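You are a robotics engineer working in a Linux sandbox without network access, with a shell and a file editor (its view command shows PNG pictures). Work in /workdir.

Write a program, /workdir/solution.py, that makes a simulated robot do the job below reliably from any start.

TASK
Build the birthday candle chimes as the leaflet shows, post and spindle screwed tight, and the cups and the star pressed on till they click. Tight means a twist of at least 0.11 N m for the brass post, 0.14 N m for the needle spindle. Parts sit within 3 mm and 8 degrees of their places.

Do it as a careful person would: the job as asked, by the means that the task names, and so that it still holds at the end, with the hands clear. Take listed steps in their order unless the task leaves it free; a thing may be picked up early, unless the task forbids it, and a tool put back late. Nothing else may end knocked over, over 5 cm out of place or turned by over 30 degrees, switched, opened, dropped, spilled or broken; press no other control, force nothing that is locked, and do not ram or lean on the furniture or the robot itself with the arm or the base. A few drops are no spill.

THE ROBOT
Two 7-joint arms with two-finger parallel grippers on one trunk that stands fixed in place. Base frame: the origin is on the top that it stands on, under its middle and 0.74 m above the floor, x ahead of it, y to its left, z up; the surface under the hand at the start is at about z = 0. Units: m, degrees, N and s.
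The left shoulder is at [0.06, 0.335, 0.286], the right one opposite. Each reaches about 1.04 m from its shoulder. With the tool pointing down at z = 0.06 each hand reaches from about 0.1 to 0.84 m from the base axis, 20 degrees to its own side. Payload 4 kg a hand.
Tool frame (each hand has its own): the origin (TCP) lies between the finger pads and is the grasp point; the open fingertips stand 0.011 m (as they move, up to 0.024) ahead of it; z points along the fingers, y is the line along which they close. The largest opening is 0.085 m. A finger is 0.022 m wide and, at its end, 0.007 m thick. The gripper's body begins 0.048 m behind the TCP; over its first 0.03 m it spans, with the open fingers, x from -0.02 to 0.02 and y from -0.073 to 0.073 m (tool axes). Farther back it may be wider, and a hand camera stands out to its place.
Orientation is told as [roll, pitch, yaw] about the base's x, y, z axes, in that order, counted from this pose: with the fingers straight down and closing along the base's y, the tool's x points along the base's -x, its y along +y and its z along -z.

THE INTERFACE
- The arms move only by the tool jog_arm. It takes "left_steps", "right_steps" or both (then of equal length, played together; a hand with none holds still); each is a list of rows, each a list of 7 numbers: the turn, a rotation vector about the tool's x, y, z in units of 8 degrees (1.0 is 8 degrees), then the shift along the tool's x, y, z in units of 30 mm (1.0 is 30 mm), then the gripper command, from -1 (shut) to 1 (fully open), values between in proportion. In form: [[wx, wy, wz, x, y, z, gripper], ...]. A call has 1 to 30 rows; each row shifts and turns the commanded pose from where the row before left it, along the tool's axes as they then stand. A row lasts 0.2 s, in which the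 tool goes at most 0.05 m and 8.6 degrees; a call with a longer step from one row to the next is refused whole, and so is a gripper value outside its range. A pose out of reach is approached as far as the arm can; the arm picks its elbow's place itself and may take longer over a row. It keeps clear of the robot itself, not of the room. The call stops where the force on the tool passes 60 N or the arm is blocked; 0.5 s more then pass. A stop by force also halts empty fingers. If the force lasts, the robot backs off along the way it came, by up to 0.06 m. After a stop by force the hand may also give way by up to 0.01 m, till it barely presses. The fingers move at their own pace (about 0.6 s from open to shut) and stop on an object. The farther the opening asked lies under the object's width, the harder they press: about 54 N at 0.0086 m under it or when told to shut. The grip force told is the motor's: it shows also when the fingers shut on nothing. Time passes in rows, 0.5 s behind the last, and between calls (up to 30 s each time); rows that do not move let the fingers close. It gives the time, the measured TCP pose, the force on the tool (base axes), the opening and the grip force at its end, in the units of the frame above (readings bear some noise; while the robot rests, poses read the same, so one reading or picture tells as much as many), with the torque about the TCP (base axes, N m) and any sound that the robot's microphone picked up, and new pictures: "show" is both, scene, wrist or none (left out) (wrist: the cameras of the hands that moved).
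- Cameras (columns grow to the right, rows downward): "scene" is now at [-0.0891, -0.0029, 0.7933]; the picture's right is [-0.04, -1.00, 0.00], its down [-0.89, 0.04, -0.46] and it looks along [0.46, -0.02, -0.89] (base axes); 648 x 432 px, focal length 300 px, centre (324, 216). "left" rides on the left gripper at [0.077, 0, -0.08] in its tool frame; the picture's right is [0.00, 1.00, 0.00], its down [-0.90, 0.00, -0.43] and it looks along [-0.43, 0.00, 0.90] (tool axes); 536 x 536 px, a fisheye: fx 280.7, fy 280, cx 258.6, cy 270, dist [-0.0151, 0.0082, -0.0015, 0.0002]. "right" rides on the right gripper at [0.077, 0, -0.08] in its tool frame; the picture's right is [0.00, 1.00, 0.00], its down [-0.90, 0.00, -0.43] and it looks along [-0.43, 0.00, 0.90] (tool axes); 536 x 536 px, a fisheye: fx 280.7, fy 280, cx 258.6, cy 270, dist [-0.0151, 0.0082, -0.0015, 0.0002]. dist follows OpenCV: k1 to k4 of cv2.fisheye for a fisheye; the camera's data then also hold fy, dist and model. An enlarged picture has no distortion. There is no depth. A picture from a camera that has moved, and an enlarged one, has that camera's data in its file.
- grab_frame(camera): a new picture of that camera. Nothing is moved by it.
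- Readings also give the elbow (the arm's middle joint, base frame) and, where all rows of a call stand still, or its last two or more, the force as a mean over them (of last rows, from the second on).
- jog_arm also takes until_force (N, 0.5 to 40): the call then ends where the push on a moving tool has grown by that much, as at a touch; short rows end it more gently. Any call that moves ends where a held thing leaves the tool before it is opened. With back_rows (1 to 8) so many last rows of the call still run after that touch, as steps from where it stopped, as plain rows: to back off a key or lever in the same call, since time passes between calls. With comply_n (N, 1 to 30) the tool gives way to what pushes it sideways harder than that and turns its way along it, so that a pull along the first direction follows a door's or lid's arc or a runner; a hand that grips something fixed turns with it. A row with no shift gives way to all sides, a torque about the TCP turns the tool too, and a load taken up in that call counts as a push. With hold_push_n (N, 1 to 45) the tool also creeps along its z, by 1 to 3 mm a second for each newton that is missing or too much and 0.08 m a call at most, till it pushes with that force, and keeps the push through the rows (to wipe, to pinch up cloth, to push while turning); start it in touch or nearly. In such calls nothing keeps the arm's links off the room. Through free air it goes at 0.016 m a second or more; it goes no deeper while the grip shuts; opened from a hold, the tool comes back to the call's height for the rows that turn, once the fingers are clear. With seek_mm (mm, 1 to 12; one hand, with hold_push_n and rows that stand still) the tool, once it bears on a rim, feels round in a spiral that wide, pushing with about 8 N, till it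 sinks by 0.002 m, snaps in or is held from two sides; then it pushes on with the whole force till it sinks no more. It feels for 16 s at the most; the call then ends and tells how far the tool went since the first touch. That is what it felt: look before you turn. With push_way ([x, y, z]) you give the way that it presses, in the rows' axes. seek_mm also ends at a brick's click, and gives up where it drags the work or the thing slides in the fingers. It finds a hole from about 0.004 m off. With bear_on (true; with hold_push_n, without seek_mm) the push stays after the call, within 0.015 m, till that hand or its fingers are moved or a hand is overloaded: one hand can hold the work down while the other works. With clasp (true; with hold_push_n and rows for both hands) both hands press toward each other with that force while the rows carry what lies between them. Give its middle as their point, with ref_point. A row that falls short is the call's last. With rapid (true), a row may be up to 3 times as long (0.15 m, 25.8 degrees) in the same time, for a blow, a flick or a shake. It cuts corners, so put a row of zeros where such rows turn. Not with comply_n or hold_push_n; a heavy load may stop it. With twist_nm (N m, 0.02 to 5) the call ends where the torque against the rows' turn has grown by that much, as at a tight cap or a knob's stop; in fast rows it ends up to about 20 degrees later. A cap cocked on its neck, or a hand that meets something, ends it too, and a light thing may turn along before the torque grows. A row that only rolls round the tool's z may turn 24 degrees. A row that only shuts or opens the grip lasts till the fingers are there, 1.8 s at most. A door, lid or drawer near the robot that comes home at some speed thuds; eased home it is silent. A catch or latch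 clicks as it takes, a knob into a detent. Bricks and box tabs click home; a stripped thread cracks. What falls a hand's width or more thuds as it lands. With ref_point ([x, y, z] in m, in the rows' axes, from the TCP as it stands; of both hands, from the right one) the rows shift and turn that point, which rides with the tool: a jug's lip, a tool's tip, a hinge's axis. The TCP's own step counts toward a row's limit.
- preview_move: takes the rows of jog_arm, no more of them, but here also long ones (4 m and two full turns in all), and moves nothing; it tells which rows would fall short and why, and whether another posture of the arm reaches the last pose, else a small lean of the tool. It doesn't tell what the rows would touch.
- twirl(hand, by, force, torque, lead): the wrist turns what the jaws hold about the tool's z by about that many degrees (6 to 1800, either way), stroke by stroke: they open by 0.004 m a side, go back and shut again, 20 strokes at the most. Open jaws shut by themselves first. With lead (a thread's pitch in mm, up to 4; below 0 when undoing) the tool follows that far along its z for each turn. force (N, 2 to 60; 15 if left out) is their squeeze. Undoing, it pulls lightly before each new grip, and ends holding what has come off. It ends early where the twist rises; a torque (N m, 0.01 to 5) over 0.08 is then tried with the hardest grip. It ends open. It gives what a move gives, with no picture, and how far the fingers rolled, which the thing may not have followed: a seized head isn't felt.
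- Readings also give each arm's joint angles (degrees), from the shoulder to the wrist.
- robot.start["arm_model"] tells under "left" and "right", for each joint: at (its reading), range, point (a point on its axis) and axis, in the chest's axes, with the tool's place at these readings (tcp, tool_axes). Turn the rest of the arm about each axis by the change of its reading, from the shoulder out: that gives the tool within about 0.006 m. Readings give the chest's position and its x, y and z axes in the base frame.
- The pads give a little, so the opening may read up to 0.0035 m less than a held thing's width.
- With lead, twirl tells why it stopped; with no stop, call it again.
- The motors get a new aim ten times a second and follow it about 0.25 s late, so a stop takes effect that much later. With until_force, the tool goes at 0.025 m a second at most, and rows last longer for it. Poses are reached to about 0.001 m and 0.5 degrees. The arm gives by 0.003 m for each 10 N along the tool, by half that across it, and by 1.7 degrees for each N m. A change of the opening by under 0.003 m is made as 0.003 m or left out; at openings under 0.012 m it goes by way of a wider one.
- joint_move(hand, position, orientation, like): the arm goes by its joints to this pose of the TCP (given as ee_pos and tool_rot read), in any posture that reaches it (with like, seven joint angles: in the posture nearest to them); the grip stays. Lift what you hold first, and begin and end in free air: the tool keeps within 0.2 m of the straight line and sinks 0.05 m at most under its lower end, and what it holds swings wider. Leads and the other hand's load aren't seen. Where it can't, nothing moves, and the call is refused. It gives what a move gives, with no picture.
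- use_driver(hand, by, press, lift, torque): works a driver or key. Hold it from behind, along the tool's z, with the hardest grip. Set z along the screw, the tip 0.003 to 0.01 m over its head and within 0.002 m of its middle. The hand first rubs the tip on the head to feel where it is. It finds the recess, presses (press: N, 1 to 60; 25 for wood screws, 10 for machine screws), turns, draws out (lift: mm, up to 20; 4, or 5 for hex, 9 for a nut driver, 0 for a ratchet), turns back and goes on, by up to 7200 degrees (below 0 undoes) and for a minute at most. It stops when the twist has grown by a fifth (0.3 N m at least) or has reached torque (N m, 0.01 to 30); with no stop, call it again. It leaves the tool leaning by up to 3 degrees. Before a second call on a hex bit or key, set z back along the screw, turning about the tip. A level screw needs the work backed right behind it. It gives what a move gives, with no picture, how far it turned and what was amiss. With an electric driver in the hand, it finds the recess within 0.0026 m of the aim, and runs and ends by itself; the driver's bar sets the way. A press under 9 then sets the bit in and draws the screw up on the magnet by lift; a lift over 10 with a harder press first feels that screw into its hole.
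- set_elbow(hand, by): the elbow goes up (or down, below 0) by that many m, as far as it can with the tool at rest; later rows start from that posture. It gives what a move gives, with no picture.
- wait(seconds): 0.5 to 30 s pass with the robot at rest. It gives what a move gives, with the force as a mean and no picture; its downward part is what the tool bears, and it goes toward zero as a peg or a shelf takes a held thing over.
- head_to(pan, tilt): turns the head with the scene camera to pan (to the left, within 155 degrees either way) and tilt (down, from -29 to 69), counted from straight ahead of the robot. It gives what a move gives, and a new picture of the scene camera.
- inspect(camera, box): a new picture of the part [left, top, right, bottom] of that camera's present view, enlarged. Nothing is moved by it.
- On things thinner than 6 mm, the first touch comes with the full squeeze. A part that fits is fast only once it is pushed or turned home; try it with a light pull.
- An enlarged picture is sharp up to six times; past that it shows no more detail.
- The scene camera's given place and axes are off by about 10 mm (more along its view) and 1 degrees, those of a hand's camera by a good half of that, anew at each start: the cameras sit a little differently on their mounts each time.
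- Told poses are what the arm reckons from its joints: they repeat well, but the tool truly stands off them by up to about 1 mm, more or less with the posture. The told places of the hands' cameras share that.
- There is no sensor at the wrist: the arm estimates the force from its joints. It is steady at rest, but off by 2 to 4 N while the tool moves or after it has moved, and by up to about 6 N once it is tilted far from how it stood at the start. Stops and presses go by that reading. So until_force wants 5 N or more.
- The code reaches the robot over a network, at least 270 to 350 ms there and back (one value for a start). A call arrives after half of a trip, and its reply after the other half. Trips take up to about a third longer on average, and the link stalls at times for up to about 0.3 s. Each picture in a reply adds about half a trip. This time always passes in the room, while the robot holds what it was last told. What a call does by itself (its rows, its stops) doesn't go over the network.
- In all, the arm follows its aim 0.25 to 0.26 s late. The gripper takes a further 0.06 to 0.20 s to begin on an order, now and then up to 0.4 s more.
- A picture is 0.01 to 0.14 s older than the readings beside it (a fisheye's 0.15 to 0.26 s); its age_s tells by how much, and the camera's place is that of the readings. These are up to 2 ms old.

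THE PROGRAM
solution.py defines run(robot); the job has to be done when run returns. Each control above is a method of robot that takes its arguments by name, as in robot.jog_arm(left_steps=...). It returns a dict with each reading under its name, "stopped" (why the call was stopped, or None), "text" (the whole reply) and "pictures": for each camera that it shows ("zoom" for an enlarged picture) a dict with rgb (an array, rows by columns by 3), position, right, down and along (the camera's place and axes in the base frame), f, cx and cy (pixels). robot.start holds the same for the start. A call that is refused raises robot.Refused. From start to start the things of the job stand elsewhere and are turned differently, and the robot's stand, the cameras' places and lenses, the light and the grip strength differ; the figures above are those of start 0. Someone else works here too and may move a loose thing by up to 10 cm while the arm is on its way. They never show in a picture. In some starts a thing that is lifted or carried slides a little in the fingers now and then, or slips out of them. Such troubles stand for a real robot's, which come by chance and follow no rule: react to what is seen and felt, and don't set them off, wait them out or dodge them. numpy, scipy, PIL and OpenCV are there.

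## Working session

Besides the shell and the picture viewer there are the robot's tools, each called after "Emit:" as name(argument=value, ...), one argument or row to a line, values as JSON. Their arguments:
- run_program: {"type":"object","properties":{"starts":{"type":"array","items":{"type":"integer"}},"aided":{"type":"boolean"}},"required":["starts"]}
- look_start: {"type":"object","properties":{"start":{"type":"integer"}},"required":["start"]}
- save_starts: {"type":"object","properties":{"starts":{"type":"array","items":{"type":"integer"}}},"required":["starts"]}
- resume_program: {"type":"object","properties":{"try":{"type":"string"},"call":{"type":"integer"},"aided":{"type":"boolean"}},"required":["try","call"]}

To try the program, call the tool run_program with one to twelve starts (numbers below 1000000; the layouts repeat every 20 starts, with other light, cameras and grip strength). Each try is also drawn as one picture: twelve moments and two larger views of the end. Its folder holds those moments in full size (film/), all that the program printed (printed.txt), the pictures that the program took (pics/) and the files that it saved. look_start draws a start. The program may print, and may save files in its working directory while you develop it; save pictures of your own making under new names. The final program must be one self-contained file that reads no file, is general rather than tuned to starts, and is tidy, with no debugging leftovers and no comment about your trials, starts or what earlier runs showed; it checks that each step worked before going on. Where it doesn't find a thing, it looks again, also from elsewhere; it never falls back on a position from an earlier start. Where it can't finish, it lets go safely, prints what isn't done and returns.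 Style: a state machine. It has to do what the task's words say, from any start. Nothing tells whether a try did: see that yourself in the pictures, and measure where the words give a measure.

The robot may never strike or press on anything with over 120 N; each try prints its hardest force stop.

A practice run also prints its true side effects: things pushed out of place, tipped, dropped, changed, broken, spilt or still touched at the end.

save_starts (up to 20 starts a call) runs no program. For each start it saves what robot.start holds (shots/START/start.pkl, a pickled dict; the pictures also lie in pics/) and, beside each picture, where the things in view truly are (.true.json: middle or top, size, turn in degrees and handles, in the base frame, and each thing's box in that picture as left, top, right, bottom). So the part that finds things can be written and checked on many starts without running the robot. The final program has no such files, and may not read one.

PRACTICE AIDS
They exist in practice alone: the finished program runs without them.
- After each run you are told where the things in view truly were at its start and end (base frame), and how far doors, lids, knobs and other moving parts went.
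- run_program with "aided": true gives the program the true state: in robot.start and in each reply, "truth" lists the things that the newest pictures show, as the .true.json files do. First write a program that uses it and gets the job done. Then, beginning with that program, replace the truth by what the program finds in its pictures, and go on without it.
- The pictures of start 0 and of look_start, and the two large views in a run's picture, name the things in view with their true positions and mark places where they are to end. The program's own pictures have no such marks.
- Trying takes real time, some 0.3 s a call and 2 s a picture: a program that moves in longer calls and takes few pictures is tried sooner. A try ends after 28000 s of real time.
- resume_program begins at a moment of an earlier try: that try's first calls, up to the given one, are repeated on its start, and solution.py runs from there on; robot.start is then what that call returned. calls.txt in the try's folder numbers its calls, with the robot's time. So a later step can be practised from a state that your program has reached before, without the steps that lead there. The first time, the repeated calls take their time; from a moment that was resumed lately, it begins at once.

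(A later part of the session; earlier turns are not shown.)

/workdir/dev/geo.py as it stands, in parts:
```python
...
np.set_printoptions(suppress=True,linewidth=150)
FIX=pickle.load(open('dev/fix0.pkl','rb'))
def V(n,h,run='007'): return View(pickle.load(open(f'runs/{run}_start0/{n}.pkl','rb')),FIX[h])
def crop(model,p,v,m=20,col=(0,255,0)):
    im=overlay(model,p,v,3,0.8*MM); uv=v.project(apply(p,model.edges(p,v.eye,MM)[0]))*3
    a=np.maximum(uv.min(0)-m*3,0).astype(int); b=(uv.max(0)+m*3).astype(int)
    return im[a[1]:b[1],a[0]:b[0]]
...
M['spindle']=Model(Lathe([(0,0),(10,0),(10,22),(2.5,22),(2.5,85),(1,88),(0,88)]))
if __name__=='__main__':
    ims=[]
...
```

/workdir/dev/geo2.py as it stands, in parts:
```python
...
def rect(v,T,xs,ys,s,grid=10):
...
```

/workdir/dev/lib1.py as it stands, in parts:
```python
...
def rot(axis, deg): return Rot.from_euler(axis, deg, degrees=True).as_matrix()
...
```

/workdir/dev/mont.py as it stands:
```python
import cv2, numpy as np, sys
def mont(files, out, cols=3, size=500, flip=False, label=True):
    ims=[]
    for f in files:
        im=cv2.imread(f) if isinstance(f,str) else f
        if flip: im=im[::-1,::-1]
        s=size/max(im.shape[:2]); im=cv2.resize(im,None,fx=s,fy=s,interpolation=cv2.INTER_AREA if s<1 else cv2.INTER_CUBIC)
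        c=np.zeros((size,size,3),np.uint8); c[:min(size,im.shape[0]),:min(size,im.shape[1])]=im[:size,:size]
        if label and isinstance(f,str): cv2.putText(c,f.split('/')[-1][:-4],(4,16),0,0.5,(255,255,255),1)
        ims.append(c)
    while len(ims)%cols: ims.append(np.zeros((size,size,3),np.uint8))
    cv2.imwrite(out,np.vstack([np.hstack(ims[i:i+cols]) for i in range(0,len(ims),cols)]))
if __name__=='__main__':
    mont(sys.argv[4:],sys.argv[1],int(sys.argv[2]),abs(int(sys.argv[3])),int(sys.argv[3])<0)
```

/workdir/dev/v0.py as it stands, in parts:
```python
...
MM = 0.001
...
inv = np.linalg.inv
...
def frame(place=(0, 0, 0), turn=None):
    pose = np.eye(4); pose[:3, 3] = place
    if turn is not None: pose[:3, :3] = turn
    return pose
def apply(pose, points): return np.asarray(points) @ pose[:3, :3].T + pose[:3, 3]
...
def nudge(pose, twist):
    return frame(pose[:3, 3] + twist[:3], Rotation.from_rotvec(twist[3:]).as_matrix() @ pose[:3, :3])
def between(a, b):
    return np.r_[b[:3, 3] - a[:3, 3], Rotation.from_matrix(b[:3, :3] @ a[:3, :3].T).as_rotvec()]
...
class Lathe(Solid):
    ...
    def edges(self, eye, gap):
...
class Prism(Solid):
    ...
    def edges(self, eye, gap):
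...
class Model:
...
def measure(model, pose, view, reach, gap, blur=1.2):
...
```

View /tmp/a.png

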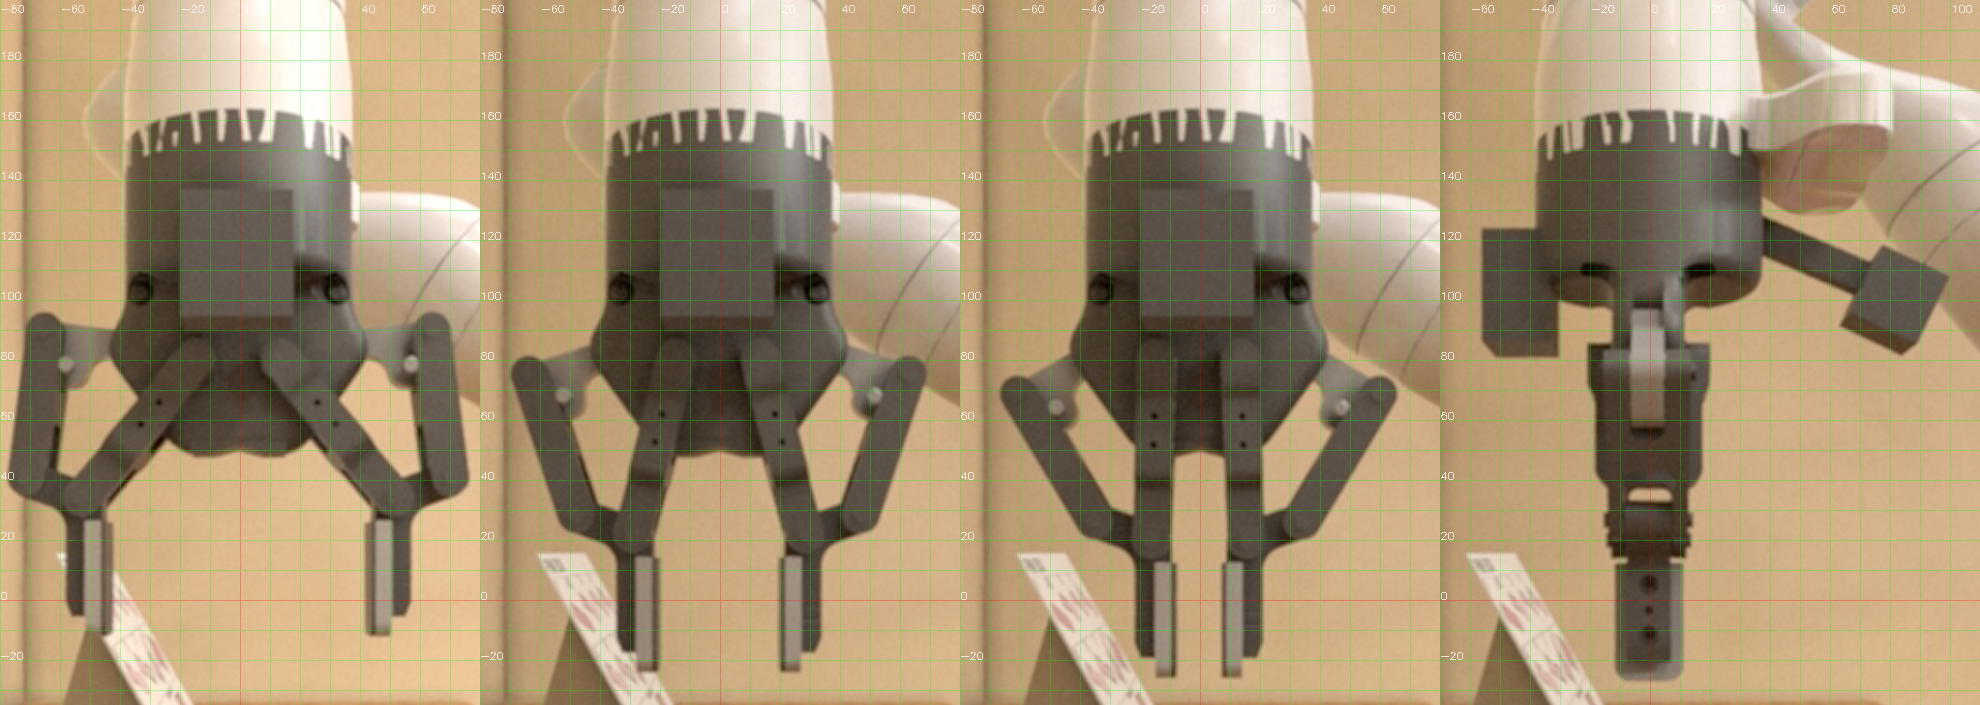

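```bash
cd /workdir; cat > dev/geo3.py <<'EOF'
from geo2 import *
a=rect(V('star0z','R','005'),frame([0.313,-0.151,0.018+0.0045+0.002],rot('z',2-90)),(-30,30),(-30,30),9,5)
b=rect(V('bracket0z','R','005'),frame([0.256,-0.177,0.028+0.002],rot('z',-97)),(-60,60),(-30,30),9,5)
v=V('wheel2','R')
c=rect(v,frame([0.416,-0.301,0.064],rot('y',7)),(-75,75),(-75,75),3.6,10)
d=rect(V('bracket0','R'),frame([0.256,-0.177,0.024],rot('z',-97)@rot('x',90)),(-60,60),(-10,50),9,5)
cv2.imwrite('/tmp/a.png',np.vstack([np.hstack([a[:540,:540],b[:540,:1080]]),np.hstack([c[:540,:540],d[:540,:1080]])]))
EOF
python3 dev/geo3.py
```

```text
(no output)
```

View /tmp/a.png

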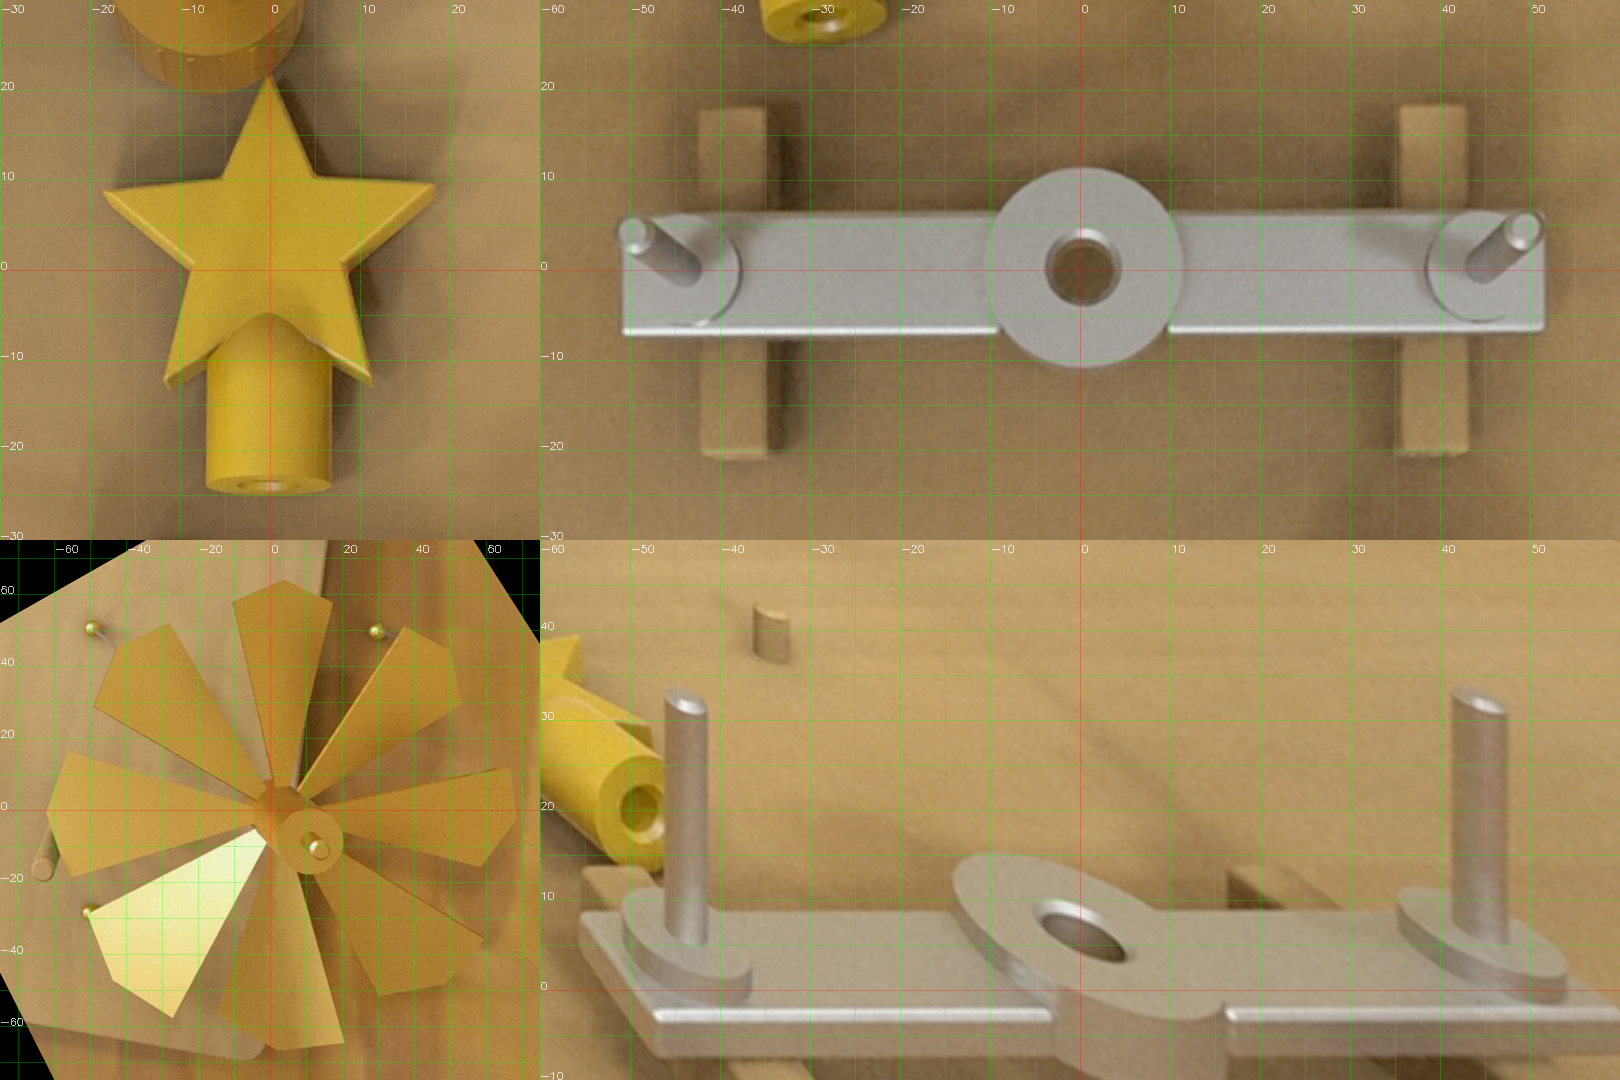

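```bash
cd /workdir; cat > dev/shapefit.py <<'EOF'
from geo import *
def raw(model,pose,eye,gap):
    local=apply(inv(pose),eye)
    return [np.vstack(a) for a in zip(*(s.edges(local,gap) for s in model.solids))]
def shapefit(build,par,T,views,sig,reaches,sp=1.5,gap=0.73*MM,own=0.0003):
    names=list(par); x=np.array([par[k] for k in names],float); x0=x.copy(); n=len(x); poses=[T.copy() for v in views]; nv=len(views)
    for reach in reaches:
        m=build(**dict(zip(names,x))); ms=[build(**dict(zip(names,x+1e-4*np.eye(n)[i]))) for i in range(n)]
        rows=[];offs=[];wts=[]
        for k,(v,p) in enumerate(zip(views,poses)):
            P,g,off,wt,_=measure(m,p,v,reach,gap,1.2 if reach<8 else 2)
            A=apply(p,raw(m,p,v.eye,gap)[0])
            from scipy.spatial import cKDTree
            idx=cKDTree(A).query(P)[1]
            J=np.zeros((len(P),n+6*nv))
            for i in range(n):
                B=apply(p,raw(ms[i],p,v.eye,gap)[0])
                if len(B)==len(A): J[:,i]=((B-A)[idx]*g).sum(1)/1e-4
            J[:,n+6*k:n+6*k+6]=np.c_[g,np.cross(P-p[:3,3],g)]
            rows.append(J);offs.append(off);wts.append(wt)
        J,off,wt=np.vstack(rows),np.concatenate(offs),np.concatenate(wts)
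        Hp=np.zeros((n+6*nv,)*2); Hp[:n,:n]=np.eye(n)/sp**2
        C=np.kron(np.ones((nv,nv)),np.diag(np.square(sig)))+np.kron(np.eye(nv),np.diag(np.square([own]*3+[own*6]*3)))
        Hp[n:,n:]=inv(C); e=np.r_[x-x0,np.concatenate([between(T,p) for p in poses])]; d=np.zeros(len(e))
        for _ in range(5):
            w=wt/(1+((off-J@d)/(0.25*reach))**2)/4; H=(J.T*w)@J+Hp; d=np.linalg.solve(H,(J.T*w)@off-Hp@e)
        x=x+d[:n]; poses=[nudge(p,d[n+6*k:n+6*k+6]) for k,p in enumerate(poses)]
    sd=np.sqrt(np.diag(inv(H)))
    print(' '.join(f'{k}={a:.2f}({b:.2f})' for k,a,b in zip(names,x,sd)), np.round(poses[0][:3,3]*1e3,1), np.round(poses[0][:3,2],3))
    return build(**dict(zip(names,x))),poses
def star(c,R,r,t,rs,h,h2,r2):
    a=np.radians(90+36*np.arange(10)); rr=np.where(np.arange(10)%2,r,R)
    return Model(Prism(np.c_[rr*np.cos(a),c+rr*np.sin(a)],-t,t,frame(turn=rot('x',90))),Lathe([(0,9),(2.6,9),(2.6,0),(rs,0),(rs,h),(r2,h2),(0,h2)],smooth=(4,5)))
def bracket(L,W,z0,z1,rb,hb,px,rc,hc,rp,hp,rh):
    return Model(Prism([(-L,-W),(L,-W),(L,W),(-L,W)],z0,z1),Lathe([(rh,0),(rb,0),(rb,hb),(rh,hb)]),
       *[Lathe([(0,z1),(rc,z1),(rc,hc),(rp,hc),(rp,hp-.5),(0,hp-.5)],frame([s*px*MM,0,0])) for s in (-1,1)])
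def wheel(rh,h0,h1,rp,h2,zv,pitch,r0,w0,r1,w1,r2,rs,zb,rb,droop):
    out=[Lathe([(0,h0),(rh,h0),(rh,h1),(rp,h1),(rp,h2),(0,h2)])]
    for k in range(8):
        out.append(Prism([(r0,-w0),(r1,-w1),(r2,0),(r1,w1),(r0,w0)],-.3,.3,frame([0,0,zv*MM],rot('xyz',[pitch,droop,45*k]))))
    for k in range(4):
        a=np.radians(np.linspace(-90,90,5))
        out.append(Lathe([(0,zb-rb),*[(rb*np.cos(b),zb+rb*np.sin(b)) for b in a[1:-1]],(0.4,zb+rb),(0.4,zv),(0,zv)],frame(rot('z',45+90*k)@[rs*MM,0,0]),smooth=(1,2,3,4,5)))
    return Model(*out)
def post(rf,hf,rs,h1,h2,rc): return Model(Lathe([(0,0),(rf,0),(rf,hf),(rs,hf),(rs,h1),(rc,h1),(rc,h2),(3,h2),(3,96),(2,97),(0,97)]))
def bell(r1,z1,r2,z2,r3,r4,z3): return Model(Lathe([(0,0),(18,0),(r1,z1),(r2,z2),(r3,z3),(r4,z3-1),(r4,5),(0,5)],smooth=(2,3)))
if __name__=='__main__':
    ims=[]; RE=(20,14,10,8,6,4,4,3,3,3)
    for b,par,T,vs,sig in [
      (star,dict(c=28,R=20,r=8.8,t=4,rs=7,h=16,h2=20,r2=4),frame([0.313,-0.151,0.0195],rot('z',92)@rot('x',97))@frame([0,0,-0.024]),[V(f'star{j}','R') for j in range(3)]+[V(f'star{j}z','R','005') for j in range(2)],[.003]*3+[.05]*3),
      (bracket,dict(L=52,W=7,z0=0,z1=5,rb=11,hb=8,px=44,rc=6.5,hc=8,rp=2.5,hp=34,rh=3.5),frame([0.256,-0.177,0.023],rot('z',-97)),[V(f'bracket{j}','R') for j in range(3)]+[V(f'bracket{j}z','R','005') for j in range(2)],[.002]*3+[.01]*3),
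      (wheel,dict(rh=8,h0=52,h1=86,rp=2.5,h2=94,zv=60,pitch=-30,r0=7,w0=2.5,r1=58,w1=16,r2=64,rs=62,zb=2.5,rb=2.5,droop=0),frame([0.416,-0.301,0.054],rot('y',7)@rot('z',-91))@frame([0,0,-0.047]),[V(f'wheel{j}','R') for j in range(3)]+[V(f'wheel{j}z','R','005') for j in range(2)],[.002]*3+[.02]*3),
      (post,dict(rf=11,hf=18,rs=6.5,h1=67,h2=80,rc=11),frame([0.346,-0.143,0.013]),[V(f'post{j}','R') for j in range(3)]+[V('post1z','R','005'),V('bell1z','R','005')],[.003]*3+[.003]*3),
      (bell,dict(r1=17.5,z1=8,r2=13.5,z2=16,r3=3.7,r4=2.7,z3=20),frame([0.464,-0.1347,0.0078],rot('xy',[-2.6,22.3])),[V(f'bell{j}','R') for j in range(3)]+[V('bell0z','R','005')],[.003]*3+[.05]*3)]:
        m,ps=shapefit(b,par,T,vs,sig,RE,3)
        ims+=[crop(m,q,v,8) for q,v in list(zip(ps,vs))[:3 if b is wheel else 1]]
    mont(ims,'/tmp/a.png',4,480,True)
EOF
cd dev; sed -i "s#'dev/fix0.pkl'#'/workdir/dev/fix0.pkl'#; s#f'runs/#f'/workdir/runs/#" geo.py; time python3 shapefit.py
```

```text
c=27.57(0.05) R=19.88(0.04) r=8.98(0.03) t=2.71(0.02) rs=7.07(0.02) h=13.78(0.34) h2=20.20(2.78) r2=4.48(1.15) [ 288.9 -151.6   21.7] [ 0.993  0.031 -0.118]
L=52.03(0.08) W=6.90(0.02) z0=0.55(0.12) z1=4.38(0.12) rb=11.04(0.03) hb=8.16(0.12) px=44.20(0.06) rc=5.98(0.03) hc=8.15(0.12) rp=2.01(0.02) hp=34.14(0.14) rh=4.30(0.06) [ 255.9 -177.2   22.6] [-0.004 -0.001  1.   ]
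rh=7.96(0.03) h0=51.02(1.15) h1=85.38(1.12) rp=2.53(0.06) h2=92.74(1.12) zv=60.37(1.12) pitch=25.03(0.09) r0=7.13(2.88) w0=2.07(0.85) r1=58.35(0.08) w1=17.18(0.04) r2=64.37(0.08) rs=65.40(0.08) zb=6.17(1.19) rb=2.06(0.20) droop=0.05(0.06) [ 410.5 -300.6    7.8] [ 0.127 -0.005  0.992]
rf=11.08(0.04) hf=18.00(0.08) rs=6.47(0.02) h1=67.27(0.07) h2=80.38(0.05) rc=11.01(0.02) [ 345.7 -142.7   12.9] [ 0.002 -0.     1.   ]
r1=18.04(0.07) z1=7.95(0.24) r2=14.06(0.13) z2=16.81(0.22) r3=3.70(0.04) r4=2.34(0.07) z3=20.24(0.07) [ 464.1 -134.5    7.6] [0.383 0.037 0.923]
real	0m22.802s
user	0m26.006s
sys	0m1.222s
```

View /tmp/a.png

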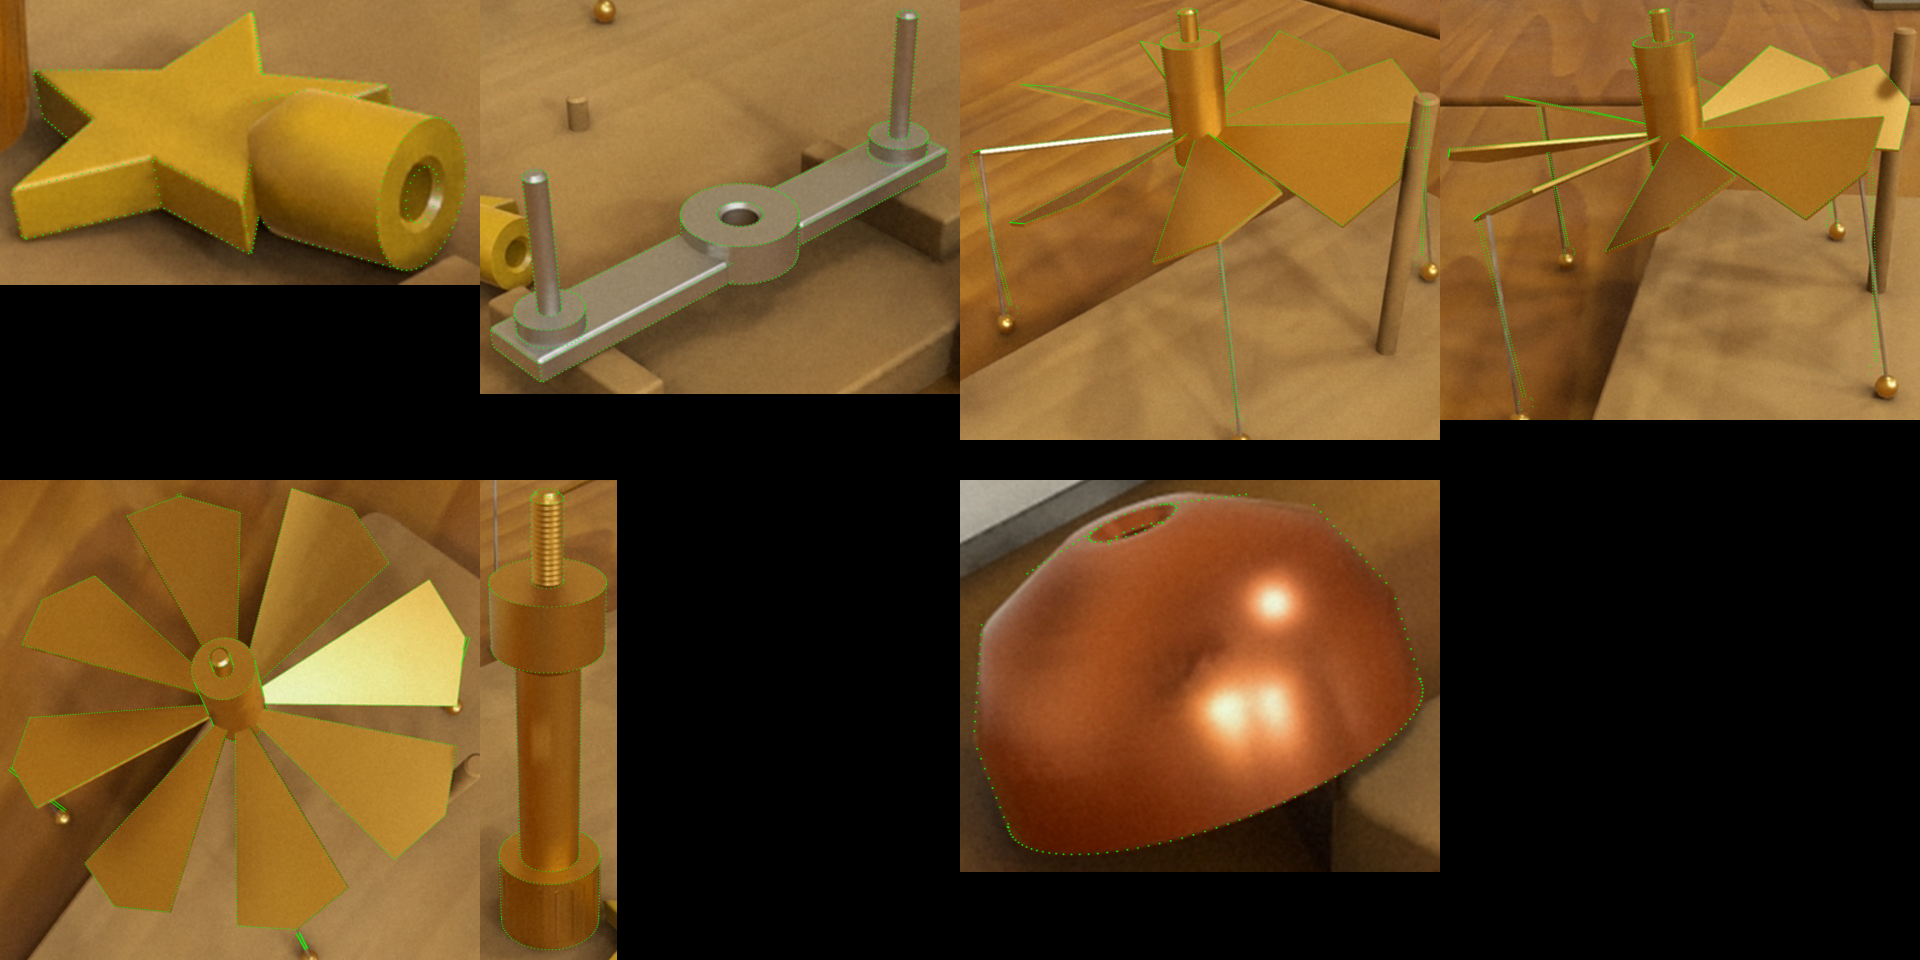

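```bash
cd /workdir; ls; ls dev runs; cat dev/lib1.py
```

```text
dev
layouts.txt
pics
runs
shots
solution.py
start0
dev:
cal0.py
fix0.pkl
geo.py
geo2.py
geo3.py
lib0.py
lib1.py
mont.py
shapefit.py
v0.py

runs:
002_start1
003_start0
004_start0
005_start0
006_start0
007_start0
008_start0
009_start0
010_start0
import numpy as np, cv2, pickle
from scipy.spatial.transform import Rotation as Rot
DOWN = np.diag([-1., 1., -1.])
def frame(p=(0,0,0), R=None):
    T = np.eye(4); T[:3,3] = p
    if R is not None: T[:3,:3] = R
    return T
def rot(axis, deg): return Rot.from_euler(axis, deg, degrees=True).as_matrix()
def rpy2R(rpy): return rot('xyz', rpy) @ DOWN
def R2rpy(R): return Rot.from_matrix(R @ DOWN).as_euler('xyz', degrees=True)
def P(p, rpy=(0,0,0)): return frame(p, rpy2R(rpy))
def up(T, dz): 
    T = T.copy(); T[2,3] += dz; return T
inv = np.linalg.inv
CAM = frame([0.077,0,-0.08], np.array([[0,1,0],[-0.9026,0,-0.4305],[-0.4305,0,0.9026]]).T)
class Arm:
    def __init__(s, x, h):
        s.x, s.h, s.r = x, h, x.r; s.aim = s.pose; s.g = 1.
    def __getitem__(s, k): return s.x.last[s.h+'_'+k]
    @property
    def pose(s): return P(s['ee_pos'], s['tool_rot'])
    def rows(s, path, step=0.04, dang=8., start=None):
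        A = s.aim if start is None else start; out = []
        for B in path:
            rv = Rot.from_matrix(A[:3,:3].T @ B[:3,:3]).as_rotvec(); d = B[:3,3]-A[:3,3]
            n = int(max(1, np.ceil(np.linalg.norm(d)/step), np.ceil(np.degrees(np.linalg.norm(rv))/dang)))
            for i in range(n):
                Rc = A[:3,:3] @ Rot.from_rotvec(rv*i/n).as_matrix()
                out.append([float(v) for v in (*(np.degrees(rv)/n/8), *(Rc.T@d/n/0.03), s.g)])
            A = B
        return out
    def go(s, *path, step=0.04, w=None, **kw):
        if w is not None: s.g = float(np.clip(w/0.0425-1,-1,1))
        rows = s.rows(path, step)
        while rows:
            rep = s.x.up(s.r.jog_arm(**{s.h+'_steps': rows[:30]}, **kw)); rows = rows[30:]
            if rep['stopped']: break
        s.aim = path[-1]
        if rep['stopped'] or 'hold_push_n' in kw or np.linalg.norm(s.pose[:3,3]-s.aim[:3,3])>0.01: s.aim = s.pose
        return rep
    def grip(s, w):
        s.g = float(np.clip(w/0.0425-1,-1,1))
        return s.x.up(s.r.jog_arm(**{s.h+'_steps': [[0,0,0,0,0,0,s.g]]}))
    def ok(s, *path):
        t = s.r.preview_move(**{s.h+'_steps': s.rows(path, 4, 100)})['text']; s.why = t
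        return 'every row is in reach' in t
    def jm(s, T, like=None):
        kw = {} if like is None else dict(like=like)
        rep = s.x.up(s.r.joint_move(hand=s.h, position=T[:3,3].tolist(), orientation=R2rpy(T[:3,:3]).tolist(), **kw)); s.aim = T
        return rep
    def travel(s, T, H=0.25):
        A = s.aim; a = up(A, max(0,H-A[2,3])); b = up(T, max(0,H-T[2,3]))
        if s.ok(T) and H==0: return s.go(T)
        if s.ok(a,b,T): return s.go(a,b,T)
        print('  preview:', s.why[:300])
        s.go(a); 
        try: s.jm(b)
        except s.r.Refused as e: print('REFUSED', e); return None
        return s.go(T)
    def zoom(s, Pt, size, name=None):
        q = (inv(s.pose@CAM) @ [*Pt,1])[:3]; r = np.hypot(q[0],q[1]); th = np.arctan2(r,q[2])
        u,v = 258.6+280*th*q[0]/r, 270+280*th*q[1]/r; k = max(45, size/np.linalg.norm(q)*140)
        u = np.clip(u,k,536-k); v = np.clip(v,k,536-k)
        z = s.r.inspect(camera=s.h, box=[int(u-k),int(v-k),int(u+k),int(v+k)])
        pic = z['pictures']['zoom']; pic['tool'] = s.pose; pic['width'] = s['width']; pic['truth'] = z.get('truth')
        if name: save(name, pic)
        return pic
    def say(s, tag, rep=None):
        extra = ''
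        if rep is not None:
            extra = ' | '.join(l for l in rep['text'].split('\n') if not l.startswith(('left_','right_','chest','head pan','time:')) and 'joints allow' not in l)
        print(tag, s.x.last['time'], s['ee_pos'], s['tool_rot'], 'F', s['contact_force'], 'T', s['ft_torque'], 'w', s['width'], s['finger_force'], extra)
class X:
    def __init__(s, robot):
        s.r = robot; s.last = dict(robot.start); s.L = Arm(s,'left'); s.R = Arm(s,'right')
    def up(s, rep):
        s.last.update(rep); return rep
    def head(s, Pt, size, name):
        p = s.last.get('scenepic') or s.r.grab_frame(camera='scene')['pictures']['scene']; s.last['scenepic']=p
        d = np.array(Pt)-p['position']; z = d@p['along']; u = p['cx']+p['f']*d@p['right']/z; v = p['cy']+p['f']*d@p['down']/z; k = max(36,size/z*p['f']/2)
        r = s.r.inspect(camera='scene', box=[int(u-1.5*k),int(v-k),int(u+1.5*k),int(v+k)]); save(name, r['pictures']['zoom']); return r.get('truth')
def lookpose(Pt, dist, rpy, off=0.):
    R = rpy2R(rpy); a = rot('y', off) @ CAM[:3,2]
    return frame(np.array(Pt) - R@(CAM[:3,3] + a*dist), R)
def save(name, pic):
    cv2.imwrite(name+'.png', pic['rgb'][..., ::-1]); pickle.dump(pic, open(name+'.pkl','wb'))
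def show_truth(t, keys):
    t = t['things'] if isinstance(t, dict) else t
    for q in t or []:
        if any(k in q['name'] for k in keys): print('   truth', q['name'], q['centre'], q['yaw'], q['tilt'], q['foot_top_z'])
```

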